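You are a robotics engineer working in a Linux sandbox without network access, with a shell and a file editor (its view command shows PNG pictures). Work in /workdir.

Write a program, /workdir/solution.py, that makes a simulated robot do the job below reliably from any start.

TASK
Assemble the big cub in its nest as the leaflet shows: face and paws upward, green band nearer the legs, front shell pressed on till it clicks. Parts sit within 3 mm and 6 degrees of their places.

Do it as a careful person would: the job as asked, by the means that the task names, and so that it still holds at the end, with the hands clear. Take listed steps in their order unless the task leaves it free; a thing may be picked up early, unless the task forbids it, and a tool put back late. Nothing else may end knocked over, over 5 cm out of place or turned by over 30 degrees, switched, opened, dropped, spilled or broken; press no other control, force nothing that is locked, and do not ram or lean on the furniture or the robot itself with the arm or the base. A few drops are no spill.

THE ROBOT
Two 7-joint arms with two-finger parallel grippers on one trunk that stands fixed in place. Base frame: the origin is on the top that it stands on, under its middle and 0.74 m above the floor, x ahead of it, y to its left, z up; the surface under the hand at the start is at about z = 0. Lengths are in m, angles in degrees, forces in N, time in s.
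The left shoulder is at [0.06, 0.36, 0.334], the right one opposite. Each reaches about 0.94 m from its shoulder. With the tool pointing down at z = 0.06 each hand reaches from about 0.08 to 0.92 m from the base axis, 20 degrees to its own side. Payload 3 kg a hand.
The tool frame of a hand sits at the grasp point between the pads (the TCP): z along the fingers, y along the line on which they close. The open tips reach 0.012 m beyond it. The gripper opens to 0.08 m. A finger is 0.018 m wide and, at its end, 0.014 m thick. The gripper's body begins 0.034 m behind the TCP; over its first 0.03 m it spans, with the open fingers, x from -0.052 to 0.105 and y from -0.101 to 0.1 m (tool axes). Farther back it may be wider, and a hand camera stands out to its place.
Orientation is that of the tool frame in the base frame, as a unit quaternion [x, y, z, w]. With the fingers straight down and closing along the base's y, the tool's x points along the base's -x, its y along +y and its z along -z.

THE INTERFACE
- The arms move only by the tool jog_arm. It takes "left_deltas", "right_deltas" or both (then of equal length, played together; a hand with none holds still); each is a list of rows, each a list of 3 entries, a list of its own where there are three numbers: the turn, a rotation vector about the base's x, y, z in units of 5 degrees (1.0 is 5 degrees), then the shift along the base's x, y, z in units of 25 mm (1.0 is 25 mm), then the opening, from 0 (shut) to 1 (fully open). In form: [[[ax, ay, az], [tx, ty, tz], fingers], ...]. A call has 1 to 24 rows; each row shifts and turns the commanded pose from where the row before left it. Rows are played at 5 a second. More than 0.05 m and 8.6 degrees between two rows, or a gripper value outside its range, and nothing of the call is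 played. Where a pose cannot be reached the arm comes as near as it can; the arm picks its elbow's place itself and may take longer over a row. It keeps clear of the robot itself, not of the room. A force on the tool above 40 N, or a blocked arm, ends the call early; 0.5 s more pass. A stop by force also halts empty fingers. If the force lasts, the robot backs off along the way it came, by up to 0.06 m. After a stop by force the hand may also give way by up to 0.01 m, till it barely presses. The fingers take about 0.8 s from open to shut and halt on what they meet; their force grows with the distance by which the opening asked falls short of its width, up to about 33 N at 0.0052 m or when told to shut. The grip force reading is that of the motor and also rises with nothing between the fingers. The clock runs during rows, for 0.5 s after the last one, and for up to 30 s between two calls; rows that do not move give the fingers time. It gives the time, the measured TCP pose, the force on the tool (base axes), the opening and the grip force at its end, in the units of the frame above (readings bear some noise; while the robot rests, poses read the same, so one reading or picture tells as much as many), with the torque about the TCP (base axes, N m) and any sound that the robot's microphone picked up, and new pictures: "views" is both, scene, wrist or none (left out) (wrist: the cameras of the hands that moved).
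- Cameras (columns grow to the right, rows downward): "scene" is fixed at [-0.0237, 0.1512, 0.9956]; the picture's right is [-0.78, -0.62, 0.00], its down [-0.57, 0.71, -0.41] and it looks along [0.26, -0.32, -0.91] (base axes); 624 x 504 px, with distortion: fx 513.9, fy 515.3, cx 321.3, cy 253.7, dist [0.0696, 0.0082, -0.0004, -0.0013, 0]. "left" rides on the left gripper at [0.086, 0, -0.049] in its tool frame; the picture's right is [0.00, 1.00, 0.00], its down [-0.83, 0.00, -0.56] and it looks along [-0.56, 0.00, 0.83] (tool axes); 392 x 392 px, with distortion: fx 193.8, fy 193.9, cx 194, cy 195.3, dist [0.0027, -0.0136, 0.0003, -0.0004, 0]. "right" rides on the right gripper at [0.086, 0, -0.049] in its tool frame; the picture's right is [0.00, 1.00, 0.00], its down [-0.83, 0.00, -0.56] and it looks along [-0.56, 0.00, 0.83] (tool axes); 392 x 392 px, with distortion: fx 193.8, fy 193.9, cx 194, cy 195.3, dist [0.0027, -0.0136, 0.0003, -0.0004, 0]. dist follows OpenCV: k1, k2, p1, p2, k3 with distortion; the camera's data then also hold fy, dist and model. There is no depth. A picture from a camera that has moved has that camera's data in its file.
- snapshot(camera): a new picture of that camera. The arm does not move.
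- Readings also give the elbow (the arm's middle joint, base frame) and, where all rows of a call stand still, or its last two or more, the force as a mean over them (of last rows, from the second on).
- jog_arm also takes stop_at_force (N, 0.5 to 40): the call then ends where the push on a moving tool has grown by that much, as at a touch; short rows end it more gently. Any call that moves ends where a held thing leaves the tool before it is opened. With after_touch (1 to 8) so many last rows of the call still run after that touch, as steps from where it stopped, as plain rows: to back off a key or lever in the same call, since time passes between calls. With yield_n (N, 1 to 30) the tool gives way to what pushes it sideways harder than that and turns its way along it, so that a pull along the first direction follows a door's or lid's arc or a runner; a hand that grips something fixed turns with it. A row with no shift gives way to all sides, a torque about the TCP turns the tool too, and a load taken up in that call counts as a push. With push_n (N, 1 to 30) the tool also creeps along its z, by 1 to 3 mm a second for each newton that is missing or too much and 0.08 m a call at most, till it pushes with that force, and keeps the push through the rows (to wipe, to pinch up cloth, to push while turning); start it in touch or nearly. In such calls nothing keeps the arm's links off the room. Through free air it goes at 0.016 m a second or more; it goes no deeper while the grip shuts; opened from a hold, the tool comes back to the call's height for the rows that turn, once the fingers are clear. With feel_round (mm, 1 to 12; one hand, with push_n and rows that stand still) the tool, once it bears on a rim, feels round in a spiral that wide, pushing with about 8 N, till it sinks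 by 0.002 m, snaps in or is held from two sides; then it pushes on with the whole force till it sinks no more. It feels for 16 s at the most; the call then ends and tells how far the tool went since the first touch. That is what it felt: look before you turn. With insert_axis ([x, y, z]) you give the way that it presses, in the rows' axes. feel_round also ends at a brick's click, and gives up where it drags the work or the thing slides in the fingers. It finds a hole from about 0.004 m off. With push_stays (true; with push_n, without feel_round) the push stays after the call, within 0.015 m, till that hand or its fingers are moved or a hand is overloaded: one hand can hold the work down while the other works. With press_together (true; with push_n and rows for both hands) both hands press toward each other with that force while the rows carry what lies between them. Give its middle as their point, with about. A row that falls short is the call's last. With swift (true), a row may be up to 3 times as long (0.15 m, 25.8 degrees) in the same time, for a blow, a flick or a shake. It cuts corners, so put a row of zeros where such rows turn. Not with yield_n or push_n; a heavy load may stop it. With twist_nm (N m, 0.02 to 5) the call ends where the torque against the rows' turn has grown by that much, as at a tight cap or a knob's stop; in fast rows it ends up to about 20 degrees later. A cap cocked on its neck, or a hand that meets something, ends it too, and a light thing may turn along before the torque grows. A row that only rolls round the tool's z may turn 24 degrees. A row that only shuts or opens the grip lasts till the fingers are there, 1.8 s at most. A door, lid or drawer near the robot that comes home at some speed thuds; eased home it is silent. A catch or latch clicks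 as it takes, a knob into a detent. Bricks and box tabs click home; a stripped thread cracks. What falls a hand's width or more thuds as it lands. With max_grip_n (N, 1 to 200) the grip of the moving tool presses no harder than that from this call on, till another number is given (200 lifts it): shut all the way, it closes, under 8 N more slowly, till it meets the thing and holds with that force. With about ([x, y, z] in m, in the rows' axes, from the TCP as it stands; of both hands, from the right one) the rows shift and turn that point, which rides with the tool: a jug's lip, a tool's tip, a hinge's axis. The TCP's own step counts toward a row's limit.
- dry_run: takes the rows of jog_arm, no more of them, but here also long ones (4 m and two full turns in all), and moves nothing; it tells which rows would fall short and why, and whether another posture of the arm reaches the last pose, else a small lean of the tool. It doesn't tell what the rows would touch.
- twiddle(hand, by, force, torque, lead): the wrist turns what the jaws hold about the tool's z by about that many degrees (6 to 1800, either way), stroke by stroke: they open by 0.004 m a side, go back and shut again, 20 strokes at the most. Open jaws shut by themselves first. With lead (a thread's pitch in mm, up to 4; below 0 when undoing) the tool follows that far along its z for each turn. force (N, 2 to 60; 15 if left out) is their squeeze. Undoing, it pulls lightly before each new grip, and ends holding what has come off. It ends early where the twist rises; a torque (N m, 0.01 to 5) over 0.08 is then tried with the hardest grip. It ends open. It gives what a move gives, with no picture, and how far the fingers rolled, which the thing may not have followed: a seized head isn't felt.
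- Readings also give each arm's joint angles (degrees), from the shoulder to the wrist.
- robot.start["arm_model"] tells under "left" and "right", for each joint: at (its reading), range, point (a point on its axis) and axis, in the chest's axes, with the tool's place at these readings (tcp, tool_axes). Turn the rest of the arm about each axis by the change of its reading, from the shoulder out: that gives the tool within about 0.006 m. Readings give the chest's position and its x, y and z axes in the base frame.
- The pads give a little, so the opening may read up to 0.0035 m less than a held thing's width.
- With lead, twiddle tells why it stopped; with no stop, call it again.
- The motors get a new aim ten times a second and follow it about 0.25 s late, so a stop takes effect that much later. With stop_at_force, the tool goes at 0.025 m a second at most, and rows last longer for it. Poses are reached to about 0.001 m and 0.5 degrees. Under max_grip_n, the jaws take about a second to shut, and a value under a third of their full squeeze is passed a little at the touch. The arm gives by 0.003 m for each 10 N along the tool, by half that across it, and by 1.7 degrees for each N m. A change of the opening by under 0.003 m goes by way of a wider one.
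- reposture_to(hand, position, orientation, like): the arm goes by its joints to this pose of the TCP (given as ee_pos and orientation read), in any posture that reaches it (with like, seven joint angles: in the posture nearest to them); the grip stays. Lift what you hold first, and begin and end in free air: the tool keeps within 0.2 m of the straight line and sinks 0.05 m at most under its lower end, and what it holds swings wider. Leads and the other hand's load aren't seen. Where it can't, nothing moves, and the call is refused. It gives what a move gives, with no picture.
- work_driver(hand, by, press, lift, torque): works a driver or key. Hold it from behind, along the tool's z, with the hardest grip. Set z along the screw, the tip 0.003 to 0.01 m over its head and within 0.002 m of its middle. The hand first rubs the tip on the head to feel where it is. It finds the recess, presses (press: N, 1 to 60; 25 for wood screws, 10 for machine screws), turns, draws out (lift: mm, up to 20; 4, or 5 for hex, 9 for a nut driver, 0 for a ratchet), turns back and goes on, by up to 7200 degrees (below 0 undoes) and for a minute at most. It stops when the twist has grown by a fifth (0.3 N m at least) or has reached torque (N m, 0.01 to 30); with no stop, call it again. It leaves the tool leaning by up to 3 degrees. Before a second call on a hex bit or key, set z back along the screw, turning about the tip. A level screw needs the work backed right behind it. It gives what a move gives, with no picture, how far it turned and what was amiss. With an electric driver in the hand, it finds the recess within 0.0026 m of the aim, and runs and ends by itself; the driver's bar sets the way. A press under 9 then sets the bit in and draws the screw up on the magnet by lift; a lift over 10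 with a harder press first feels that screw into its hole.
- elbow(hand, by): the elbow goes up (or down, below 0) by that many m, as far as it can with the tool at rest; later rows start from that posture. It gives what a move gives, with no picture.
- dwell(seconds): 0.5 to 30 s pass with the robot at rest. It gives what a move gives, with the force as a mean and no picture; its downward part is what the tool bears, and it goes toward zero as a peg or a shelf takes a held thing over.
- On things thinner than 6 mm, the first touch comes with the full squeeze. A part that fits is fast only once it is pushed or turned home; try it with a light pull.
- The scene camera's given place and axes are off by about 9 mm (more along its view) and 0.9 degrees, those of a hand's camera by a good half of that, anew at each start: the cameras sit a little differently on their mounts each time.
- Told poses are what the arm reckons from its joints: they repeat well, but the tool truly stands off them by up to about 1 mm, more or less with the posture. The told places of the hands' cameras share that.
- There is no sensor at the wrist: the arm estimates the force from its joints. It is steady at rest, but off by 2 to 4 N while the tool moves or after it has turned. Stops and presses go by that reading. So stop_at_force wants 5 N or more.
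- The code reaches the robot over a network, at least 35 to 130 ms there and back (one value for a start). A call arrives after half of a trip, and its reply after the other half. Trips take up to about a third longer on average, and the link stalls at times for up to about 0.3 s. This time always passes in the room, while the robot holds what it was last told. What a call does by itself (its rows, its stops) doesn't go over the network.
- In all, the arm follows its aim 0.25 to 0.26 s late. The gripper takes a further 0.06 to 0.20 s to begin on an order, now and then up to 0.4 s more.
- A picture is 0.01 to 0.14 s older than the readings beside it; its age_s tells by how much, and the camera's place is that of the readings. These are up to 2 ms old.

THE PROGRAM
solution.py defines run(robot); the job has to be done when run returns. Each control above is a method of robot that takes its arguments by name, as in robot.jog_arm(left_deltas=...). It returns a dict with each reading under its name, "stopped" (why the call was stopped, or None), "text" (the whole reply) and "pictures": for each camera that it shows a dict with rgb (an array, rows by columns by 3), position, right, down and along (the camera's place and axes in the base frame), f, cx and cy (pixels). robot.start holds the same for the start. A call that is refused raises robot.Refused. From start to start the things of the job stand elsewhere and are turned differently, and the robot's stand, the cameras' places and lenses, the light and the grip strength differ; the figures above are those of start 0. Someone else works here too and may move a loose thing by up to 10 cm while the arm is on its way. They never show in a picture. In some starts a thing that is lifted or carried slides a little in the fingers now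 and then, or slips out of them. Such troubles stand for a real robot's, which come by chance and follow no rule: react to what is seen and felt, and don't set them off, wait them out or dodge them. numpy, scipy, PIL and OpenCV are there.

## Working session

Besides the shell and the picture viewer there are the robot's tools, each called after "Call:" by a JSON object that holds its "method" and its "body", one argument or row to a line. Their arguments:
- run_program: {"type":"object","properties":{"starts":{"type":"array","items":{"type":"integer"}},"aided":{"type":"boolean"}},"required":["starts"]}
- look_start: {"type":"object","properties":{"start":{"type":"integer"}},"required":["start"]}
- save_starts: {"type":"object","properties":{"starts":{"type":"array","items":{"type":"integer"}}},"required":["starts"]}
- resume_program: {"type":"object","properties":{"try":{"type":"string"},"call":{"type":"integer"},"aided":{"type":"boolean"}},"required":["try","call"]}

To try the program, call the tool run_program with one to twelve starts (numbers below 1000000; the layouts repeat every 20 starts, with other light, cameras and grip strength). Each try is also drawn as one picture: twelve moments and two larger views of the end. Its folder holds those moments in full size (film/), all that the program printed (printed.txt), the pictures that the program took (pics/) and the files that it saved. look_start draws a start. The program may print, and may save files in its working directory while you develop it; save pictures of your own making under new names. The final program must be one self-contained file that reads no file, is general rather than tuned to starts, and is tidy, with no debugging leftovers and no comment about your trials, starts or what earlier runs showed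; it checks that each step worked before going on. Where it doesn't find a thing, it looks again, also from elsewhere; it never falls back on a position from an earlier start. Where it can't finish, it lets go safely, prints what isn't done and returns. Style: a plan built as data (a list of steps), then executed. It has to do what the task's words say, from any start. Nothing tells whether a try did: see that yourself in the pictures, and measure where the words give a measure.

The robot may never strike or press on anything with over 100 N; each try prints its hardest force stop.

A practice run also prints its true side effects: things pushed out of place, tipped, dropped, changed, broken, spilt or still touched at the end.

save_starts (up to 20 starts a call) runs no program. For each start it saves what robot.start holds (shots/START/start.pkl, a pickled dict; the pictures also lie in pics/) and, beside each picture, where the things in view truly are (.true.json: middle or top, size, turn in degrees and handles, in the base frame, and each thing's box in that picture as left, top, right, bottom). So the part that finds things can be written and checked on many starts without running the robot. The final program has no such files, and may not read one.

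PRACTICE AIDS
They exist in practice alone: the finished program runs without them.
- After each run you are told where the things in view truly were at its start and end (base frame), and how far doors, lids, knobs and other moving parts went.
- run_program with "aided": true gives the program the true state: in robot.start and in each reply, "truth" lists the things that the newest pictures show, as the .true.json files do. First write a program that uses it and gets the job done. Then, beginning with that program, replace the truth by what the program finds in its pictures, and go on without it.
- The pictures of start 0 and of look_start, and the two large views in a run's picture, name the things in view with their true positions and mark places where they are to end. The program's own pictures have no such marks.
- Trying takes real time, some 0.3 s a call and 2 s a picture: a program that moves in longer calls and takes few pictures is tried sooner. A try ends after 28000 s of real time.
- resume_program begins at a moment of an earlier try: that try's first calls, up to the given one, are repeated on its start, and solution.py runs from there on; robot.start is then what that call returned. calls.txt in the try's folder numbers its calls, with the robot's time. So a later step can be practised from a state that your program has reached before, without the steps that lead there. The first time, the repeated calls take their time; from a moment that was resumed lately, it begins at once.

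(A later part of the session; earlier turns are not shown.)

```bash
cd /workdir; cat dev/shapes.py; cat dev/inj.py dev/dbg.py dev/show.sh dev/ed.py dev/mk.sh
```

```text
from geo import *


# ---------------------------------------------------------------- the cub's parts and its nest
# A part's frame lies on what it rests on. That of a limb or the head is under its eyelet, x towards its body;
# those of the shells and the nest are in their middle, x towards the head.

NEST_TOP = 18.0
POCKET_FLOOR = 10.0
NEST_BOX = (-0.072, -0.075, -1), (0.092, 0.075, NEST_TOP * MM)
LEAFLET_LEAN = 32.0
SHELL_FLOOR, SHELL_RIM, POST_TOP = 13.5, 21.1, 27.0
POSTS = {"left leg": (-15.6, 9.5, 150), "right leg": (-15.6, -9.5, -150), "left arm": (9, 13.5, 70),
         "right arm": (9, -13.5, -70), "head": (19, 0, 0)}  # x, y and the way the part points


def eyelet(height):
    low, high = height - 3.5, height + 3.5
    rings = [oval(0, 0, z, r) for r, z in ((2.9, low), (5.45, low), (5.45, high), (2.9, high), (2.9, low))]
    return [loft(rings, [CREAM, CREAM, CREAM, BORE]), box(4, 18, -3.35, 3.35, low, high, CREAM)]


def arm_shape():
    body = np.array([30.2, 0, 8.6, 17.8, 8.4, 8.8, 2.6, 2.85])
    return Shape(eyelet(9.1) + [blob(body), spot(body, 39.7, 0, 16, 3.75, 3.35, TAN)])


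def leg_shape():
    body = np.array([29.75, 0, 8.9, 17.3, 9.85, 9.1, 2.7, 2.95])
    foot = np.array([40.6, 0, 16.7, 7.6, 8.9, 10.1, 2.35, 2.5])
    toes = [spot(foot, 42.2, y, z, a, b, TAN) for y, z, a, b in ((0, 26, 1.65, 1.45), (4.1, 25, 1.4, 1.2),
                                                                 (-4.1, 25, 1.4, 1.2))]
    return Shape(eyelet(8.9) + [blob(body), blob(foot), spot(foot, 48, 0, 15, 6, 6, TAN, 90)] + toes)


def head_shape():
    pieces = eyelet(9.2) + [blob(np.array([33.15, 0, 14.4, 20.15, 23.6, 16.6, 2.18, 2.21]), n=18),
                            blob(np.array([28, 0, 28, 6.5, 8.5, 5]), n=8),
                            blob(np.array([29.8, 0, 34.5, 1.9, 2.75, 1.5]), BROWN, 6)]
    for side in (-1, 1):
        ear = np.array([49.45, 17.8 * side, 15.3, 7.4, 7.45, 4.5])
        pieces += [blob(ear, n=10), spot(ear, 53.1, 20.3 * side, 20.3, 4.35, 4.45, TAN),
                   blob(np.array([38.1, 9.15 * side, 29.6, 2.1, 2.1, 1.2]), BROWN, 6)]
    points, faces, paint = blob(np.array([6.6, 0, 0, 4.4, 4.95, 3.7]), PURPLE, 6)
    pieces += [(apply(shift(49, 0, 27.8) @ turn("y", 37.5) @ turn("z", 72 * k), points), faces, paint)
               for k in range(5)]
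    return Shape(pieces + [blob(np.array([49, 0, 27.8, 3, 3, 2]), PURPLE, 4)])


def front_shape():
    a, b = 28.85, 24.85
    band = np.arccos(np.array([14.03, 1.9]) / a)
    cuts = -a * np.cos(np.r_[np.linspace(0, band[0], 10), np.linspace(*band, 4)[1:-1], np.linspace(band[1], np.pi, 18)])
    rings = []
    for x in cuts:
        y = b * np.sqrt(max(1 - (x / a) ** 2, 0)) * np.cos(np.linspace(0, np.pi, 25))
        z = 4.5 + 12.75 * np.maximum(1 - np.hypot(x / a, y / b) ** 2.45, 0) ** (1 / 2.6)
        rings.append(np.c_[np.full(27, x), np.r_[y, y[-1], y[0]], np.r_[z, 0, 0]])
    paint = np.full((len(cuts) - 1, 27), CREAM)
    paint[9:12, :25] = paint[9:12, 26] = GREEN
    return Shape([loft(rings, paint)])


def back_shape():
    a, b = 28.62, 24.7
    pieces = [loft([oval(0, 0, z, a * k, b * k, n=48) for k, z in (
        (0, 0), (0.81, 0), (0.895, 2), (0.967, 4.5), (1.008, 8), (1, SHELL_FLOOR), (0, SHELL_FLOOR))], CREAM)]
    for first, last in ((12, 54), (76, 134), (158, 202), (226, 284), (306, 348)):
        t = np.radians(np.linspace(first, last, 10))
        rings = np.stack([np.c_[(a - inset) * np.cos(t), (b - inset) * np.sin(t), z + 0 * t] for inset, z in (
            (0, SHELL_FLOOR), (0, SHELL_RIM), (2.05, SHELL_RIM), (2.05, SHELL_FLOOR))], 1)
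        ends = [np.tile(rings[k].mean(0), (1, 4, 1)) for k in (0, -1)]
        paint = np.full((11, 4), CREAM)
        paint[1:-1, 1] = RIM
        pieces.append(loft(np.concatenate([ends[0], rings, ends[1]]), paint))
    return Shape(pieces + [loft([oval(x, y, z, r, n=12) for r, z in (
        (2.6, SHELL_FLOOR), (2.6, POST_TOP - 2), (1.5, POST_TOP), (0, POST_TOP))], CREAM) for x, y, _ in POSTS.values()])


MARKS = [(53, 0, 20.8, 24.75, 0)] + [(x, y * side, a, b, yaw * side) for x, y, a, b, yaw in (
    (19.72, 43.23, 17.27, 9.87, 70), (-43.43, 25.29, 17.27, 11.35, 150), (68.38, 17.85, 7.86, 7.86, 0)) for side in (1, -1)]


def nest_shape():
    corners = [oval(x, y, 0, 8, n=48)[12 * k:12 * k + 12] for k, (x, y) in enumerate(
        ((84, 67), (-64, 67), (-64, -67), (84, -67)))]
    foot = np.concatenate(corners)
    pocket = [oval(0, 0, z, a, b, n=48) for z, a, b in ((NEST_TOP, 31, 27), (NEST_TOP - 2, 29.6, 25.6), (POCKET_FLOOR, 28, 24), (POCKET_FLOOR, 0, 0))]
    return Shape([loft([foot, foot + (0, 0, NEST_TOP)] + pocket, PLATE)]
                 + [box(-13, 13, 75 * side, 98 * side, 0, 7, OTHER) for side in (1, -1)]
                 + [loft([oval(x, y, NEST_TOP + 0.1, a * k, b * k, yaw, n=48) for k in (0, 1)], MARK)
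                    for x, y, a, b, yaw in MARKS])


def finger_shape(opening):
    """Generous outlines of the fingers and the palm in the tool frame, for what they may hide."""
    gap = opening / MM / 2
    return Shape([box(-11, 11, side * (gap - 1), side * (gap + 17), -13, 14, OTHER) for side in (1, -1)]
                 + [box(-13, 13, side * (gap + 2), side * (gap + 32), -45, -5, OTHER) for side in (1, -1)]
                 + [box(-35, 35, -60, 60, -60, -34, OTHER)])


NEST = nest_shape()
LEAFLET = Shape([box(0, 5, -220, 220, -10, 330, OTHER)])


class Kind:
    """A kind of part, with lengths given in mm.

    bulk is its middle, girth the range of its half width in a picture, roll how many degrees it may roll as the
    pads shut on it, and rise how far over its middle the TCP stays. holds are the ways to grip it for its seat:
    where along it, how far turned from straight across, and a cost. grips are all the places along it where it can
    be gripped, and falls the roll and pitch with which it may come to lie if it is not upright. A limb has a barrel:
    where along it a fingertip can roll it, and its radius."""

    def __init__(self, name, shape, bulk, girth, roll, rise, holds, grips, falls, barrel=()):
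        self.name, self.shape, self.roll, self.rise, self.holds = name, shape, roll, rise * MM, holds
        self.bulk, self.girth, self.barrel = np.array(bulk) * MM, np.array(girth) * MM, [k * MM for k in barrel]
        skews = (0, 20, -20, 40, -40) + (() if barrel else (65, -65))
        self.any_holds = [(bulk[0], 90, 200 if barrel else 30)] + [
            (x, skew, 3 * abs(x - grips[0]) + 2.5 * abs(skew)) for x in grips for skew in skews]
        turns = [turn("y", pitch) @ turn("x", roll) for roll, pitch in falls]
        self.rests = [np.eye(4)] + [shift(z=-apply(m, shape.points)[:, 2].min()) @ m for m in turns]


BACK = Kind("back shell", back_shape(), (0, 0, 12), (14, 40), 0.5, 11.5, [(-2, 0, 0), (0, 90, 60)], [0], [(180, 0)])
FRONT = Kind("front shell", front_shape(), (0, 0, 8), (14, 40), 1, 5.5, [(-3, 0, 0), (0, 90, 60)], [0], [(180, 0)])
HEAD = Kind("head", head_shape(), (33, 0, 14.5), (13, 40), 2, 4.5, [(33, 0, 0)], [33], [(150, -15), (-150, -15)])
LEG = Kind("leg", leg_shape(), (31, 0, 9.5), (0, 17), 3, 5, [(30, 0, 0), (36, 0, 40)], [24, 32, 43, 2],
           [(99, -6), (-99, -6)], (19, 9.8))
ARM = Kind("arm", arm_shape(), (30, 0, 8.7), (0, 17), 6, 5.8, [(30, 0, 0), (35, 0, 40)], [30, 20, 43, 2],
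           [(111, 0), (-111, 0), (180, -8)], (30, 8.8))
KINDS = {kind.name: kind for kind in (BACK, FRONT, HEAD, LEG, ARM)}
_lu=Job.line_up; DROPPED=collections.Counter(); VIEWS=True
def _line_up(j,name,height,tries):
    hand=j.grasp.hand; rng=CUR.setdefault('rng',np.random.default_rng(int(j.nest[0,3]*1e7)))
    if height==CARRY and not DROPPED[name]:
        DROPPED[name]+=1
        if rng.uniform()<P_DROP:
            a=rng.uniform(0,2*np.pi); r=rng.uniform(0,0.06); d=np.array([np.cos(a),np.sin(a),0])
            hand.glide(shift(z=0.015)@hand.aim)
            aim=shift(*(r*d))@hand.aim@turn('z',rng.uniform(-25,25)); aim[0,3]=min(aim[0,3],j.leaflet[0,3]-0.12)
            hand.glide(aim,rest=1); b=rng.uniform(0,2*np.pi); v=np.array([np.cos(b),np.sin(b),0])*0.4; op=min(float(hand.read('opening'))+0.02,0.08)/0.08
            hand.call('jog_arm',**{hand.side+'_deltas':[[[0,0,0],v.tolist(),0]]+[[[0,0,0],v.tolist(),op]]*2+[[[0,0,0],[0,0,0],op]]*2},views='none')
            hand.aim=hand.tool; hand.glide(opening=0,rest=3)
            T=[(t['centre'],t['yaw'],t['tilt']) for t in hand.call('snapshot',camera='scene')['truth'] if j.held.kind.name in t['name']]
            raise Trouble(f"DROP {name} {min(T,key=lambda t:np.linalg.norm(np.subtract(t[0],hand.tool[:3,3])),default=None)}")
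    return _lu(j,name,height,tries)
Job.line_up=_line_up
P_DROP=0.85; TRIES=7
import pickle,builtins,time,traceback,sys
np.set_printoptions(suppress=True,linewidth=170)
def fmt(X): return f"{(X[:3,3]*1000).round(1)} {Rotation.from_matrix(X[:3,:3]).as_euler('ZYX',degrees=True).round(1)}"
OUT=None; LOG=[]; CUR={}; SUMMARY=[]
def dbg(*a):
    builtins.print(f"{CUR['job'].hands['left'].readings['time']:6.1f} c{CUR.get('n',0)}",*a,file=OUT,flush=True)
def print(*a,**k):
    dbg('##',*a); SUMMARY.append(' '.join(map(str,a))[:110])
def _wrap(cls,name,before=None,after=None):
    f=getattr(cls,name)
    def g(self,*a,**k):
        if before: before(self,*a,**k)
        r=f(self,*a,**k)
        if after: after(self,r,*a,**k)
        return r
    g.__name__=f.__name__; setattr(cls,name,g)
def _caller(): 
    return [f.name for f in traceback.extract_stack() if f.name not in('g','_caller','<lambda>','_fit','_look','_call','_call2','<genexpr>','best_fit')]
def _look(h,k):
    j=CUR['job']; p=dict(h.readings['pictures'][h.side])
    p.update(tag='/'.join(_caller()[-2:]),side=h.side,opening=float(h.read('opening')),H=h.correction.copy(),truth=h.readings.get('truth'),nest=j.nest,leaflet=j.leaflet,
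      fitted={n:x.place for n,x in j.fitted.items()},held=(j.held.kind.name,j.grasp.frame) if j.held else None,loose=[(x.kind.name,x.place) for x in j.loose],call=CUR.get('n',0))
    LOG.append(p); k.number=len(LOG)-1; dbg('look',len(LOG)-1,p['tag'],h.side)
    for t in p['truth'] or ():
        if 'cub' in t['name'] and 'leaflet' not in t['name'] and 'nest' not in t['name'] or 'shell' in t['name']:
            if t['tilt']>15 and not (j.held and np.linalg.norm(np.array(t['centre'])-h.tool[:3,3])<0.04): dbg('   TILTED',t['name'],t['centre'],t['yaw'],t['tilt'])
    if p['truth'] and j.held:
        dbg('   truth',[(t['centre'],t['yaw'],t['tilt']) for t in p['truth'] if j.held.kind.name in t['name'] and np.linalg.norm(np.array(t['centre'])-h.tool[:3,3])<0.06])
def _fit(f,r,look,shape,guess,*a,**k):
    who=_caller()[-1]
    if who not in('refine','settle','sight_nest','find_nest',): dbg('   fit',who,([n for n,x in KINDS.items() if x.shape is shape]+['nest'])[0],fmt(f.place),'moved',fmt(inv(guess)@f.place),f'm {f.match:.2f} seen {f.seen:.0f}')
def _call(h,r,control,**k):
    CUR['n']=CUR.get('n',0)+1
    if control!='snapshot': dbg('      ',control[:3],h.side[0],_caller()[-2],fmt(h.tool@DOWN),'F',h.read('ft_force'),'op',h.read('opening'),h.posture.round().astype(int) if control[0]=='r' else '',r.get('stopped') or '',r.get('heard') or '')
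    if r.get('heard') and r['heard']!='snap': SUMMARY.append('heard '+str(r['heard']))
_wrap(Hand,'look',after=_look); _wrap(Fit,'__init__',after=_fit); _wrap(Hand,'call',after=_call)
_wrap(Job,'__init__',after=lambda j,r,robot:CUR.update(job=j))
_wrap(Job,'notice',after=lambda j,r,look:dbg('   notice',getattr(look,'number',0),[(p.kind.name,fmt(p.place),float(round(p.doubt*1000,1))) for p in r],'missing',[k.name for k in j.missing()]))
_wrap(Job,'choose',after=lambda j,r,name:dbg('=== choose',name,fmt(r[0].place),r[1].key,round(r[1].cost),round(r[1].opening,4),'' if r[1].seats else 'ASIDE'))
_wrap(Job,'gauge',after=lambda j,r,*a,**k:dbg('   grasp',fmt(j.grasp.frame@DOWN),'part',fmt(j.held.place)))
_wrap(Job,'set_aside',before=lambda j:print('set aside',j.held.kind.name,f'{tilt_of(j.held.place):.0f}'))
_wrap(Job,'calibrate_camera',after=lambda j,r,side:dbg('=== cal',side,fmt(j.hands[side].correction),'nest',fmt(j.nest)))
_run=run
def run(robot):
    global OUT
    OUT=open('out.txt','w'); t=time.process_time()
    try: _run(robot)
    except Exception: builtins.print(traceback.format_exc()[-900:])
    finally: pickle.dump(LOG,open('log.pkl','wb'))
    j=CUR['job']
    SUMMARY.append('yaws '+' '.join(f"{yaw_of(inv(j.nest@IN_POCKET@SEATS[n][1])@p.place):.0f}" for n,p in j.fitted.items()))
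    for n,p in j.fitted.items(): dbg('final',n,fmt(inv(j.nest@IN_POCKET@SEATS[n][1])@p.place))
    builtins.print(' | '.join(SUMMARY)[-900:],f'cpu {time.process_time()-t:.0f}')
_oc=Hand.call
def _call2(h,control,**k):
    try: return _oc(h,control,**k)
    except Trouble:
        CUR['n']=CUR.get('n',0)+1
        if 'like' in k: dbg('REFUSED',h.side,h.posture.round().astype(int).tolist(),np.round(k['like']).astype(int).tolist(),h.other.posture.round().astype(int).tolist())
        raise
Hand.call=_call2
_wrap(Job,'study',before=lambda j,spot:dbg('=== study',spot.round(3),[k.name for k in j.missing()]),after=lambda j,r,spot:print('studied',[(p.kind.name,(p.bulk*1000).round().tolist(),round(tilt_of(p.place))) for p in j.loose if not p.doubt]))
#!/bin/bash
# show.sh RUN from to [all]
f=/workdir/runs/$1/out.txt
if [ "$4" = all ]; then awk -v a=$2 -v b=$3 '$1>=a && $1<=b' $f | sed 's/  */ /g' | cut -c1-${5:-170}
else awk -v a=$2 -v b=$3 '$1>=a && $1<=b' $f | grep -v "^ *[0-9.]* c[0-9]*  *\(rep\|jog\) " | sed 's/  */ /g' | cut -c1-${5:-170}; fi
def sub(f,a,b,n=1):
    s=open(f).read(); assert s.count(a)>=1,(f,a); assert n!=1 or s.count(a)==1,(f,a,s.count(a)); open(f,'w').write(s.replace(a,b))
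def cut(f,a,b,new):
    s=open(f).read(); assert s.count(a)==1,(f,a,s.count(a)); i=s.index(a); j=s.index(b,i); open(f,'w').write(s[:i]+new+s[j:])
#!/bin/bash
# concatenate modules into solution.py
cd /workdir/dev; cat "$@" | grep -v -E '^from (geo|kin|shapes|see0|see|room|job|hands|find) import' > ../solution.py
```

```bash
cd /workdir; cat dev/find.py
```

```text
from see import *


# ---------------------------------------------------------------- finding things in pictures

def widen(image, pixels):
    return cv2.dilate(image.astype(np.float32), np.ones((2 * pixels + 1,) * 2))


def hues(look):
    """For each pixel: how warm, how green and how bright it is."""
    r, g, b = np.moveaxis(np.maximum(cv2.GaussianBlur(look.rgb, (0, 0), 0.6), 0) + 3, 2, 0)
    return (r - b) / (r + b), (2 * g - r - b) / (2 * g + r + b), (r + g + b) / 3


def find_leaflet(looks):
    """The middle of the leaflet's lower edge, as a pose; None if there is no such edge."""
    maps = []
    for look in looks:
        warm, _, bright = hues(look)
        paper = ramp(warm, -0.15, -0.05) * ramp(bright, 70, 100)
        maps.append((paper - ramp(warm, -0.12, -0.2)) * (look.paints() == TABLE))
    along, up = np.linspace(-0.2, 0.2, 21), np.linspace(0.01, 0.12, 6)
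    best, grids = np.array([0.42, 0.03, 0]), ((0.2, 0.3, 24), (0.02, 0.03, 3))
    for span, margins in zip(grids, ((0.012,), (0.003, 0.006))):
        pairs = [[(0, y, m * side) for y in along] + [(0, e * (0.21 - m * side), z) for e in (1, -1) for z in up]
                 for side in (1, -1) for m in margins]
        points = apply(turn("y", LEAFLET_LEAN), np.concatenate(pairs))
        tries = best + np.mgrid[-1:1:41j, -1:1:31j, -1:1:13j].reshape(3, -1).T * span
        seen = apply(np.array([turn("z", yaw) for yaw in tries[:13, 2]]), points) + (tries[::13] * (1, 1, 0))[:, None, None]
        score = sum(look.read_at(m, seen.reshape(-1, 3)).reshape(len(tries), 2, -1).mean(2) @ (1, -1)
                    for look, m in zip(looks, maps))
        best = tries[score.argmax()]
    return flat(*best) if score.max() > 0.25 * len(looks) else None


def find_nest(look):
    """The nest as one picture shows it, by the marks on its top; None if it doesn't."""
    cell, half = 0.003, 150
    grid = np.dstack([*(np.mgrid[-half:half, -half:half] * cell), np.full((2 * half, 2 * half), NEST_TOP * MM)])
    plate = np.mgrid[-24:31, -25:26].transpose(1, 2, 0) * cell / MM
    marks = np.any([np.linalg.norm((plate - (x, y)) @ turn("z", yaw)[:2, :2] / (a, b), axis=2) < 1
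                    for x, y, a, b, yaw in MARKS], 0)
    pattern = np.where(marks, 1 / marks.sum(), -1 / (~marks).sum()).astype(np.float32)
    warm, _, bright = hues(look)
    light = ((2 * ramp(bright, 90, 150) - 1) * ramp(warm, -0.2, -0.1) * (look.paints() == TABLE)).astype(np.float32)
    tries = []
    for yaw in range(0, 360, 6):
        frame = flat(0.25, 0, yaw)
        score = cv2.matchTemplate(look.read_at(light, apply(frame, grid)), pattern, cv2.TM_CCORR)
        i, j = np.unravel_index(score.argmax(), score.shape)
        tries.append((score[i, j], frame @ shift((i - half + 24) * cell, (j - half + 25) * cell)))
    guess = max(tries, key=lambda t: t[0])[1]
    fit = Fit(look, NEST, guess, spreads(15, 15, 20, 1, 1, 5), reach=12)
    return fit.place if fit.match > 0.75 else None


# What each colour shows: a part, green, purple and tan.
SIGNS = np.zeros((OTHER + 1, 4), np.float32)
SIGNS[[CREAM, RIM, TAN, BROWN, GREEN, PURPLE], 0] = SIGNS[GREEN, 1] = SIGNS[PURPLE, 2] = SIGNS[TAN, 3] = 1


class Part:
    """A part where it was last seen. Its doubt is about the size of a pixel there; 0 if it was seen from all round."""

    def __init__(self, kind, place, doubt=0.0):
        self.kind, self.place, self.doubt = kind, place, doubt

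    @property
    def bulk(self):
        return apply(self.place, self.kind.bulk)

    @property
    def item(self):
        return self.kind.shape, self.place


def alike(part, place, distance, degrees):
    return (np.linalg.norm(part.bulk - apply(place, part.kind.bulk)) < distance
            and angle_of(inv(place) @ part.place) < degrees)


def lying(kind, spot, yaw, rest, doubt):
    """A part that rests on the table with its middle over a spot."""
    return Part(kind, flat(*spot[:2], yaw) @ shift(*-apply(rest, kind.bulk)[:2]) @ rest, doubt)


def nest_gap(nest, points):
    """How far points lie from the nest as seen from above; below 0 over it."""
    return box_gap(apply(inv(nest), points) * (1, 1, 0) - (0, 0, 0.5), *NEST_BOX)


class Finder:
    """Finds the parts that rest on the table in a picture. Known are the shapes and poses of all else, the nest first."""

    def __init__(self, look, known, expected=()):
        self.look, self.known, self.expected = look, known, expected
        warm, green, bright = hues(look)
        self.warm, self.paints = warm, look.paints(known)
        paints = self.paints
        cream = ramp(cv2.GaussianBlur(warm, (0, 0), 0.8), 0.055, 0.085) * ramp(bright, 40, 70)
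        glare = widen(cream, 10) * ramp(bright, 100, 130) * (1 - widen(paints == MARK, 3))
        colours = [ramp(green, 0.07, 0.13) * ramp(bright, 20, 35), ramp(-green, 0.05, 0.13) * ramp(bright, 25, 45)]
        part = np.maximum.reduce([np.maximum(widen(cream, 1), glare) * ramp(warm, -0.13, 0.02), *colours])
        part = cv2.morphologyEx(part, cv2.MORPH_CLOSE, np.ones((3, 3)), iterations=2)
        self.signs = np.dstack([part, *colours, ramp(warm, 0.16, 0.25) * part]).astype(np.float32)
        self.open = np.isin(paints, (TABLE, PLATE, MARK))
        self.riddles = []  # where there is something that no resting part explains
        self.bare = ((warm < -0.17) & (green < 0.1) & (paints == TABLE)) | (np.isin(paints, (PLATE, MARK)) & (part < 0.2))

    def parts(self):
        look, nest, found = self.look, self.known[0][1], []
        left = ((self.signs[..., 0] > 0.5) & self.open).astype(np.uint8)
        rays = look.rays(np.dstack(np.indices(left.shape)[::-1])) @ look.eye[:3, :3].T
        depth = (look.eye[2, 3] - 0.012) / np.maximum(-rays[..., 2], 1e-3)
        spots, size = look.eye[:3, 3] + rays * depth[..., None], depth / look.focal[0]
        left[(np.linalg.norm(rays, axis=2) > -2.5 * rays[..., 2]) | (np.abs(spots[..., 1]) > 0.55)] = 0
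        for _ in range(60):
            girth = cv2.distanceTransform(left, cv2.DIST_L2, 5) * size
            y, x = (int(k) for k in np.unravel_index(girth.argmax(), girth.shape))
            if girth[y, x] < 0.0055:
                break
            around = cv2.circle(0 * left, (x, y), int((girth[y, x] + 0.012) / size[y, x]), 1, 2) > 0
            cv2.circle(left, (x, y), int((girth[y, x] + 0.004) / size[y, x]), 0, -1)
            if self.bare[around].mean() < 0.3:
                continue
            on_table = nest_gap(nest, look.point_at((x, y), NEST_TOP * MM)) > 0
            part = self.identify((x, y), girth[y, x]) if on_table else None
            if part is None or nest_gap(nest, apply(part.place, part.kind.shape.sketch)).min() < -0.005:
                self.riddles.append(look.point_at((x, y), 0.02))
            else:
                found.append(part)
                covered = look.paints([part.item]) != TABLE
                self.open &= ~covered
                left[widen(covered, 2) > 0] = 0
        return found

    def identify(self, pixel, girth):
        """The part, and its pose, that best explains the patch round a pixel; None if none does."""
        look = self.look
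        spot = look.point_at(pixel, 0.012)
        size = apply(inv(look.eye), spot)[2] / look.focal[0]
        slide, slant = int(0.012 / size) + 1, np.linalg.norm(spot - look.eye[:3, 3]) / (look.eye[2, 3] - spot[2])
        gains = np.pad((2 * self.signs - 1) * self.open[..., None], [(slide, slide)] * 2 + [(0, 0)])
        ways = []
        for kind in (kind for kind in KINDS.values() if kind.girth[0] < girth < kind.girth[1]):
            scores = [self.overlay(gains, slide, lying(kind, spot, 15 * k, kind.rests[0], size))[0]
                      for k in range(24)]
            best = int(np.argmax(scores))
            ways += [(kind, 15 * k) for k in (best, max(range(best + 11, best + 14), key=lambda k: scores[k % 24]))]
        found = [self.refine(Part(old.kind, old.place, size)) for old in self.expected
                 if np.linalg.norm(look.point_at(pixel, old.bulk[2]) - old.bulk) < 0.02 + 0.012 * slant]
        score, part = 0, None
        for rests in (slice(0, 1), slice(1, None)):
            tries = [self.overlay(gains, slide, lying(kind, spot, yaw, rest, size))
                     for kind, yaw in ways for rest in kind.rests[rests]]
            found += [self.refine(self.overlay(gains, slide, part)[1]) for score, part in tries
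                      if score > 0.75 * max(t[0] for t in tries)]
            score, sure, part = max(found, key=lambda t: t[0], default=(0, False, None))
            if sure:
                break
        if score > 0 and not sure:
            upright = lying(part.kind, part.bulk, yaw_of(part.place), part.kind.rests[0], size)
            part = max((score, sure, part), self.refine(upright), key=lambda t: t[0])[2]
        return part if score > 0 else None

    def signs_of(self, part, scale):
        shape, view = part.kind.shape, inv(self.look.eye) @ part.place
        drawing = Drawing(self.look, [(shape, view)], self.look.window(apply(view, shape.sketch), 4), scale)
        return drawing.origin.astype(int), SIGNS[drawing.paint]

    def overlay(self, gains, slide, part):
        """Slides a part to where it fits the colours best, and tells how well it does."""
        (x, y), signs = self.signs_of(part, 1)
        score = cv2.matchTemplate(gains[y:y + signs.shape[0] + 2 * slide, x:x + signs.shape[1] + 2 * slide], signs,
                                  cv2.TM_CCORR)
        dy, dx = np.unravel_index(cv2.GaussianBlur(score, (0, 0), slide / 8).argmax(), score.shape)
        self.move_to(part, self.look.project(apply(inv(self.look.eye), part.bulk)) + (dx - slide, dy - slide))
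        return score.max(), part

    def move_to(self, part, pixel):
        part.place = shift(*self.look.point_at(pixel, part.bulk[2]) - part.bulk) @ part.place

    def refine(self, part):
        """Lays a part's outline on the edges. Gives how much it explains (0 if it doesn't fit), if that is sure, and it."""
        about, upright = pose(part.place[:3, :3].T, part.kind.bulk), tilt_of(part.place) < 10
        spread = spreads(4, 4, 0.4, 0.5, 0.5, 10) if upright else spreads(4, 4, 1.5, 5, 5, 10)
        for _ in range(3):
            fit = Fit(self.look, part.kind.shape, part.place, spread, self.known, np.clip(0.004 / part.doubt, 2.5, 10),
                      about)
            step = (apply(fit.place, part.kind.bulk) - part.bulk) * (1, 1, 0)
            spin = turn("z", yaw_of(fit.place @ inv(part.place)))
            part.place = shift(*part.bulk + step) @ spin @ shift(*-part.bulk) @ part.place
            if not 0.3 < fit.match < 0.8 or np.linalg.norm(step) < 0.5 * part.doubt:
                break
        self.move_to(part, self.look.project(apply(inv(self.look.eye) @ fit.place, part.kind.bulk)))
        score, most, whole, paw = self.rate(Part(part.kind, fit.place))
        part.doubt /= (whole * fit.match) ** 2 + 1e-6
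        good = score > 0.7 * most and fit.match > 0.55 and whole > (0.7 if upright else 0.92)
        likely = paw * (1 if upright else 0.88)
        return score * (0.5 + fit.match) * good * likely, good and fit.match > 0.8 and likely >= 1, part

    def rate(self, part):
        """How well a part explains the colours, the most it could, the share of it in view, and a factor for its paw."""
        (x, y), signs = self.signs_of(part, 2)
        signs = cv2.GaussianBlur(signs, (0, 0), 1.4)[::2, ::2]
        window = np.s_[y:y + signs.shape[0], x:x + signs.shape[1]]
        shown = signs * self.open[window][..., None]
        score = ((2 * self.signs[window] - signs) * shown).sum((0, 1)) @ (1, 2, 2, 1)
        paw, skin, factor = (shown[..., 3] > 0.5), (shown[..., 0] > 0.95), 1
        if part.kind is ARM and paw.sum() > 20:
            contrast = np.percentile(self.warm[window][paw], 70) - np.median(self.warm[window][skin | paw])
            factor = 0.8 + 0.3 * ramp(contrast, 0.015, 0.04)
        return score, (signs * shown).sum(), shown[..., 0].sum() / (signs[..., 0].sum() + 1e-6), factor


class Riddle:
    """What pictures of a spot from all round show beyond the known things: a part that may lie in any way."""

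    def __init__(self, looks, known, spot):
        self.looks, self.known, self.rng = looks, [(s.shaded(), m) for s, m in known], np.random.default_rng(0)
        self.finders, self.clues, news, votes = [Finder(look, known) for look in looks], [], [], 0
        grid = spot * (1, 1, 0) + np.mgrid[-22:23, -22:23, 2:14].reshape(3, -1).T * 0.004
        for finder in self.finders:
            shown, hidden = finder.signs[..., :3] > 0.5, finder.paints == OTHER
            astray = cv2.distanceTransform((~shown[..., 0] & ~hidden).astype(np.uint8), cv2.DIST_L2, 5)
            new = shown & (widen(SIGNS[finder.paints][..., :3] + hidden[..., None], 2) == 0)
            votes = votes + finder.look.read_at(new.any(2) - np.minimum(astray, 2), grid)
            news.append((finder.look, astray, new))
        self.begins = grid[votes >= max(0.6 * votes.max(), 1)]
        for look, astray, new in news:
            y, x, sign = np.nonzero(new)
            near = cKDTree(look.project(apply(inv(look.eye), self.begins))).query(np.c_[x, y])[0] < 12
            some = self.rng.permutation(np.flatnonzero(near))[:40]
            self.clues.append((look, astray, np.complex64(x + 1j * y)[some], sign[some]))

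    def misfit(self, skins, signs):
        """For sets of points: how far they stray from what shows a part, and how much of the riddle they leave bare."""
        total = 0
        for look, astray, patch, sign in self.clues:
            x, y = np.moveaxis(look.project(apply(inv(look.eye), skins)), 2, 0).astype(np.float32)
            gaps = (np.abs((x + 1j * y)[:, None] - patch[:, None]) + 10 * (1 - signs.T[sign])).min(2)
            total += 5 * ramp(cv2.remap(astray, x, y, cv2.INTER_LINEAR), 0, 8).mean(1) + ramp(gaps, 2.5, 10).sum(1) / 40
        return total

    def rough_poses(self, kind):
        """Some different poses that fit roughly, found by climbing from many random ones."""
        rng, shape = self.rng, kind.shape
        skin = thinned(shape.cloud, (5 if kind.barrel else 8) * MM)
        signs = SIGNS[shape.paint[cKDTree(shape.points[shape.faces].mean(1)).query(skin)[1]]]
        signs[:, 0], skin = 1, skin - kind.bulk
        middles = rng.choice(self.begins, 1500) + rng.normal(0, 0.004, (1500, 3))
        turns = Rotation.from_euler("ZYX", rng.uniform(-1, 1, (1500, 3)) * (180, 40, 180), degrees=True).as_matrix()
        costs = self.misfit(skin @ np.swapaxes(turns, 1, 2) + middles[:, None], signs)
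        for count, step in zip(np.geomspace(300, 30, 80).astype(int), np.geomspace(1, 0.15, 80)):
            keep = np.argsort(costs)[:count]
            middles, turns, costs = middles[keep], turns[keep], costs[keep]
            moved = middles + rng.normal(0, 0.003 * step, (count, 3))
            turned = turns @ Rotation.from_rotvec(rng.normal(0, step, (count, 3)) * (0.5, 0.2, 0.2)).as_matrix()
            tried = self.misfit(skin @ np.swapaxes(turned, 1, 2) + moved[:, None], signs)
            better = tried < costs
            middles[better], turns[better], costs[better] = moved[better], turned[better], tried[better]
        found = []
        for k in np.argsort(costs):
            part = Part(kind, pose(turns[k], middles[k]) @ shift(*-kind.bulk))
            found += [] if any(alike(part, other.place, 0.004, 20) for other in found) else [part]
        return found[:6]

    def settle(self, part):
        """Lays a part on the edges of all pictures. Gives how much it explains, whether it will do, and it."""
        kind = part.kind
        fit = Fit(self.looks, kind.shape, part.place, spreads(4, 4, 4, 20, 15, 15), self.known, 5, shift(*kind.bulk))
        part = Part(kind, fit.place)
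        score, most, _, paw = np.array([finder.rate(part) for finder in self.finders]).T
        good = fit.match > 0.62 or (fit.match > 0.38 and score.sum() > max(0.6 * most.sum(), 300))
        likely = 0.85 if tilt_of(fit.place) > 120 else 1
        return likely * score @ paw + 5 * fit.seen * (2 * fit.match - 0.8), good, part

    def solve(self, kinds, guesses):
        """The part that explains it best, of these kinds or from these guesses; None if none does."""
        guesses = guesses + [part for kind in kinds if len(self.begins) for part in self.rough_poses(kind)]
        best = [(0, False, None)]
        for flips in ([turn(axis, 180) for axis in "xyz"], [turn("x", 30), turn("x", -30), turn("z", 180)], [], []):
            best = sorted(best + [self.settle(part) for part in guesses], key=lambda t: -t[0])
            parts = [part for _, _, part in best[:2] if part]
            guesses = parts + [Part(p.kind, p.place @ shift(*p.kind.bulk) @ flip @ shift(*-p.kind.bulk))
                               for p in parts[:1] for flip in flips]
        return best[0][2] if best[0][1] else None
```

```bash
cd /workdir; grep -n "##\|REFUSED\|=== choose" runs/026_start16/out.txt | sed 's/  */ /g' | cut -c1-260 | tail -22; echo; grep -n "##\|REFUSED" runs/026_start13/out.txt | sed 's/  */ /g' | cut -c1-200 | tail -12; cat dev/t21.py
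```

```text
775: 732.0 c465 ## DROP right arm ([0.279, -0.015, 0.027], 176.0, 3)
816: 758.9 c487 ## studied [('arm', [279.0, -25.0, 27.0], 3)]
817: 758.9 c487 === choose right arm [281. 5.2 17. ] [-93.7 -1.7 -2.4] ('left', 'arm', 30, 0, 0, 10) 20 0.0309 ASIDE
836: 787.9 c502 ## set aside arm 3
848: 801.0 c512 === choose right arm [ 281.5 -119.4 -0. ] [-93.6 0. 0. ] ('left', 'arm', 30, 0, 0, 10) 13 0.0308 
927: 839.4 c540 === choose head [ 34. 135.9 0. ] [-97.4 0. 0. ] ('left', 'head', 33, 0, 0, -10) 85 0.0612 
933: 850.6 c545 ## the left arm left its route: it took another posture
934: 850.6 c545 === choose head [ 34. 135.9 0. ] [-97.4 0. 0. ] ('left', 'head', 33, 0, 0, 0) 93 0.0612 
936: 851.8 c546 ## found no clear route for the arm
937: 851.8 c546 === choose head [ 34. 135.9 0. ] [-97.4 0. 0. ] ('right', 'head', 33, 0, 0, -10) 137 0.0612 
942: 862.0 c550 ## found no clear route for the arm
943: 862.0 c550 === choose head [ 34. 135.9 0. ] [-97.4 0. 0. ] ('left', 'head', 33, 0, 0, -10) 158 0.0612 
950: 881.2 c557 REFUSED left [73, -5, 19, 165, 108, 7, -105] [112, 4, 3, 163, 131, -4, -114] [0, -56, 0, 139, 0, 97, 0]
951: 881.2 c557 ## the robot refused reposture_to: it found no way there; nothing moved
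952: 881.2 c557 === choose head [ 34. 135.9 0. ] [-97.4 0. 0. ] ('left', 'head', 33, 0, 0, 0) 164 0.0612 
954: 882.8 c558 ## found no clear route for the arm
955: 882.8 c558 === choose head [ 34. 135.9 0. ] [-97.4 0. 0. ] ('left', 'head', 33, -20, 0, -10) 117 0.0673 ASIDE
957: 888.0 c560 REFUSED left [73, -5, 19, 165, 108, 7, -105] [112, 8, -1, 163, 126, 1, -133] [0, -56, 0, 139, 0, 97, 0]
958: 888.0 c560 ## the robot refused reposture_to: it found no way there; nothing moved
959: 888.0 c560 === choose head [ 34. 135.9 0. ] [-97.4 0. 0. ] ('right', 'head', 33, 0, 0, -10) 207 0.0612 
964: 894.7 c564 ## found no clear route for the arm
965: 894.7 c564 ## not done: fit head, true up, fit front shell, press home, true up, stand clear

1168: 924.4 c359 ## found no clear route for the arm
1169: 924.4 c359 ## found no clear route for the arm
1170: 924.4 c359 ## found no clear route for the arm
1171: 924.4 c359 ## studied []
1173: 924.4 c359 ## found no clear route for the arm
1174: 924.4 c359 ## found no clear route for the arm
1175: 924.4 c359 ## found no clear route for the arm
1176: 924.4 c359 ## the left hand could not get where it should
1177: 924.4 c359 ## found no clear route for the arm
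1178: 924.4 c359 ## found no clear route for the arm
1179: 924.4 c359 ## found no clear route for the arm
1180: 924.4 c359 ## not done: fit left arm, fit right arm, fit head, true up, fit front shell, press home, true up, stand clear
from t10 import *
import hands as H
def slack_parts(j,h,q,opening=0.06):
    gap=j.room.survey(floor=0.03); q=np.atleast_2d(q)
    tools,balls=h.linkage.body(q); kin=h.linkage
    links=(kin.link>=2)&(kin.link<7)
    root, moving = kin.link <= 2, kin.link >= 2
    far = (kin.link >= 6) | ((kin.link == 5) & (np.linalg.norm(kin.balls - kin.pivots[4], axis=1) < 0.13))
    feet = np.concatenate([kin.foot, h.other.linkage.foot])
    return dict(room=gap(balls[:,links],kin.radii[links])-0.012, root=ball_gaps(balls[:, far], kin.radii[far], balls[:, root], kin.radii[root]),
      feet=ball_gaps(balls[:, far], kin.radii[far], feet[:, :3], feet[:, 3] + FOOT_ROOM) + 0.02, mast=(mast_gap(balls[:, moving]) - kin.radii[moving]).min(1), tool=h.tool_slack(gap,tools,opening,np.zeros((0,3)),h.CLEAR))
if __name__=='__main__':
    j=setup(13); h=j.hands['left']; print(h.linkage.limits.T)
    print([l for l in open('../runs/026_start13/out.txt') if 'c333' in l or 'c342' in l])
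    L=pickle.load(open('../runs/026_start13/log.pkl','rb'))
    q,ok=h.linkage.solve(flat(0.2405,0.1286,66.2,0.0897)@turn('y',1)@turn('x',-2.6)@DOWN,[68,6,-8,170,34,0,96]); print(q,ok,slack_parts(j,h,q))
    print(slack_parts(j,h,[68,6,-8,170,34,0,96]))
    j=setup(16); h=j.hands['left']
    for q in ([58,1,26,166,89,2,-80],[73,-5,19,165,108,7,-105],[112,4,3,163,131,-4,-114]): print(q,slack_parts(j,h,q))
```

```bash
cd /workdir; cat dev/t10.py; sed -n 927,965p runs/026_start16/out.txt | sed 's/  */ /g' | cut -c1-200; ls shots/16/pics; cat dev/t22.py
```

```text
# offline: grasp feasibility for all layouts with true places
from off import *
from job import *
import sys
LAY=pickle.load(open('lay.pkl','rb'))
class FR:
    def __init__(s,n): s.start=pickle.load(open(f'../shots/{n}/start.pkl','rb'))
def setup(n):
    j=Job(FR(n)); j.nest,j.leaflet,parts=LAY[n]
    for h in j.hands.values(): h.readings[h.side+'_joint angles']=h.home_posture
    j.room.set_leaflet(j.leaflet@shift(-0.003),0.215); j.room.boxes['nest']=(j.nest,*NEST_BOX); j.room.boxes.pop('parts not seen yet')
    j.room.boxes["lugs"] = (j.nest, (-0.013, -0.098, -1), (0.013, 0.098, 0.007))
    j.loose=[Part(KINDS[k],m) for k,m in parts]; j.update_room(); return j
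if __name__=='__main__':
  for n in map(int,sys.argv[1:]):
    j=setup(n); t=time.time(); s=f'{n}: '
    for name in SEATS:
        try:
            part,g=j.choose(name); s+='' if g.seats and g.cost<60 else f"{name[0]}{name.split()[-1][0]} {g.key[0][0]}{g.key[2]},{g.key[3]},{g.key[4]},{g.key[5]} {g.cost:.0f}{'' if g.seats else ' ASIDE '+str((part.bulk[:2]*1000).astype(int))} | "
        except Trouble as e:
            ps=[p for p in j.loose if p.kind is SEATS[name][0]]
            s+=f"{name} NONE {[fmt(p.place) for p in ps]} | "; part=ps[0] if ps else Part(SEATS[name][0],np.eye(4))
        j.unlist(part); part.place=j.seat(name); j.fitted[name]=part; j.update_room()
    print(s,round(time.time()-t),flush=True)
 839.4 c540 === choose head [ 34. 135.9 0. ] [-97.4 0. 0. ] ('left', 'head', 33, 0, 0, -10) 85 0.0612 
 842.2 c541 jog l hover [259.3 -12.9 68.3] [-72. 11.8 -1. ] F [ 0.7 -0.1 -2.3] op 0.0603 
 845.6 c542 rep l hover [328.8 102.7 90.3] [-50.2 5.7 -1.6] F [ 1.6 0. -0.2] op 0.0603 [ 36 4 7 157 1 24 -8] 
 847.0 c543 rep l hover [350.3 233.7 102.5] [-28.2 -0.2 0.1] F [ 0.6 -1.3 1.2] op 0.0603 [ 15 -7 10 171 4 15 -8] 
 848.8 c544 rep l hover [287.4 111.3 101.7] [-52. -8. -6.4] F [ 0.6 0.3 -0.3] op 0.0603 [ 42 -3 13 168 47 9 -44] 
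 850.6 c545 rep l hover [169.3 61.7 90.7] [-74. -13. -4.8] F [ 0.3 -0.8 -1.5] op 0.0603 [ 58 1 26 166 89 2 -80] 
 850.6 c545 ## the left arm left its route: it took another posture
 850.6 c545 === choose head [ 34. 135.9 0. ] [-97.4 0. 0. ] ('left', 'head', 33, 0, 0, 0) 93 0.0612 
 851.8 c546 jog l hover [169.5 61.6 90.9] [-74.6 -13.1 -4.7] F [-0.3 -0.6 -1.5] op 0.0603 
 851.8 c546 ## found no clear route for the arm
 851.8 c546 === choose head [ 34. 135.9 0. ] [-97.4 0. 0. ] ('right', 'head', 33, 0, 0, -10) 137 0.0612 
 857.4 c547 rep l go [279.4 -3.9 237.7] [-56.2 -21. -23.4] F [-1.4 -1.6 -3.1] op 0.0603 [ 39 -18 17 157 59 34 -53] 
 858.9 c548 rep l go [356.5 124.3 385.5] [-39.4 -11.3 -19.3] F [ 0. -1.1 -1.5] op 0.0603 [ 19 -38 9 148 30 66 -27] 
 860.4 c549 rep l go [300.2 360.1 500.5] [ 0.3 -0.1 -0.3] F [ 1.8 -1.5 -0.8] op 0.0603 [ 0 -57 0 139 0 97 0] 
 862.0 c550 jog r hover [ 299.7 -359.8 500.3] [0.1 0.1 0.1] F [ 0.2 -0.3 -4.7] op 0.0609 
 862.0 c550 ## found no clear route for the arm
 862.0 c550 === choose head [ 34. 135.9 0. ] [-97.4 0. 0. ] ('left', 'head', 33, 0, 0, -10) 158 0.0612 
 868.5 c551 jog l hover [300.5 359.5 500.4] [ 0.1 0.1 -0.1] F [ 1.7 -1.6 0.2] op 0.0603 
 874.4 c552 rep l hover [374.4 262.1 327.9] [-39. -0.6 -1.7] F [ 2.9 -0.9 1.6] op 0.0603 [-12 -44 26 155 21 68 -40] 
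 876.1 c553 rep l hover [349.6 285.8 156.5] [-66.7 -0.2 -0. ] F [-1.1 -1.2 -0.4] op 0.0603 [-27 -33 54 171 45 39 -82] 
 877.9 c554 rep l hover [315.8 132.2 166.7] [-79.1 -19.2 -0.6] F [ 0.4 -0.2 -0.8] op 0.0603 [ 8 -23 41 169 67 28 -91] 
 879.6 c555 rep l hover [221.7 47.4 152.1] [-84.8 -26.2 -4.9] F [ 0.4 -1.3 -2.5] op 0.0603 [ 42 -14 29 167 88 18 -99] 
 881.2 c556 rep l hover [112.5 42.4 113.2] [-89.4 -21.5 -6.2] F [-1. -0.7 -3.5] op 0.0603 [ 73 -5 19 165 108 7 -105] 
 881.2 c557 REFUSED left [73, -5, 19, 165, 108, 7, -105] [112, 4, 3, 163, 131, -4, -114] [0, -56, 0, 139, 0, 97, 0]
 881.2 c557 ## the robot refused reposture_to: it found no way there; nothing moved
 881.2 c557 === choose head [ 34. 135.9 0. ] [-97.4 0. 0. ] ('left', 'head', 33, 0, 0, 0) 164 0.0612 
 882.8 c558 jog l hover [112.7 42.4 113.3] [-89.4 -21.4 -6.3] F [-1.5 -0.5 -3.6] op 0.0603 
 882.8 c558 ## found no clear route for the arm
 882.8 c558 === choose head [ 34. 135.9 0. ] [-97.4 0. 0. ] ('left', 'head', 33, -20, 0, -10) 117 0.0673 ASIDE
 888.0 c559 jog l hover [112.7 42.4 113.2] [-89.4 -21.4 -6.3] F [-1.4 -0.6 -3.2] op 0.0673 
 888.0 c560 REFUSED left [73, -5, 19, 165, 108, 7, -105] [112, 8, -1, 163, 126, 1, -133] [0, -56, 0, 139, 0, 97, 0]
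 888.0 c560 ## the robot refused reposture_to: it found no way there; nothing moved
 888.0 c560 === choose head [ 34. 135.9 0. ] [-97.4 0. 0. ] ('right', 'head', 33, 0, 0, -10) 207 0.0612 
 890.8 c561 rep l go [230.8 -39.9 276. ] [-65.7 -33. -28.2] F [-1.3 -0.3 -3.6] op 0.0673 [ 48 -22 13 157 72 37 -70] 
 892.4 c562 rep l go [331.3 96.2 406.9] [-47.4 -17.4 -24.7] F [-0.6 -0.5 -2.2] op 0.0673 [ 25 -40 6 148 36 67 -35] 
 894.0 c563 rep l go [300.1 359.8 500.1] [ 0.2 -0.1 0.1] F [ 1.6 -1.5 1.3] op 0.0673 [ 0 -57 0 139 0 97 0] 
 894.7 c564 jog r hover [ 299.7 -359.8 500.3] [0.1 0.1 0.1] F [-0.8 0.1 -6.5] op 0.0609 
 894.7 c564 ## found no clear route for the arm
 894.7 c564 ## not done: fit head, true up, fit front shell, press home, true up, stand clear
000_left.json
000_left.png
000_left.true.json
000_right.json
000_right.png
000_right.true.json
000_scene.json
000_scene.png
000_scene.true.json
from t21 import *
import re
def comps(h,a,b):
    kin=h.linkage; q=np.linspace(a,b,12); tools,balls=kin.body(q)
    mg=mast_gap(balls)-kin.radii
    feet=np.concatenate([kin.foot,h.other.linkage.foot]); root=kin.link<=2
    far = (kin.link >= 6) | ((kin.link == 5) & (np.linalg.norm(kin.balls - kin.pivots[4], axis=1) < 0.13))
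    out=[mg[:,kin.link==l].min() for l in (3,5,6,7)]+[ball_gaps(balls[:,far],kin.radii[far],feet[:,:3],feet[:,3]).min(),ball_gaps(balls[:,far],kin.radii[far],balls[:,root],kin.radii[root]).min(),ball_gaps(balls[:,kin.link==7],kin.radii[kin.link==7],balls[:,kin.link==5][:,:3],kin.radii[kin.link==5][:3]).min(),balls[:,kin.link==7,2].min()]
    return np.array(out)*1000
A=[];R=[]
for f in sorted(glob.glob('../runs/02[4-9]*/out.txt')):
    j=setup(int(f.split('start')[1].split('/')[0])%20); last={}
    for l in open(f):
        if 'REFUSED' in l:
            s=l.split()[3]; a,b,_=[eval(x) for x in re.findall(r'\[.*?\]',l)]; R.append((s,b,comps(j.hands[s],a,b),comps(j.hands[s],b,b)))
        m=re.search(r' rep ([lr]) .*\[([-\d ]+)\]',l)
        if m:
            s={'l':'left','r':'right'}[m.group(1)]; q=np.array(m.group(2).split(),float)
            if s in last: A.append(np.r_[comps(j.hands[s],last[s],q),comps(j.hands[s],q,q),q])
            last[s]=q
A=np.array(A); print(len(A),'mast3 5 6 7 feet root fore z')
for p in (0,0.2,1,3): print(p,np.percentile(A[:,:8],p,axis=0).round(),np.percentile(A[:,8:16],p,axis=0).round())
print(A[:,16:].min(0),A[:,16:].max(0))
for r in R: print(r[0][0],r[1],r[2].round(),r[3].round())
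```

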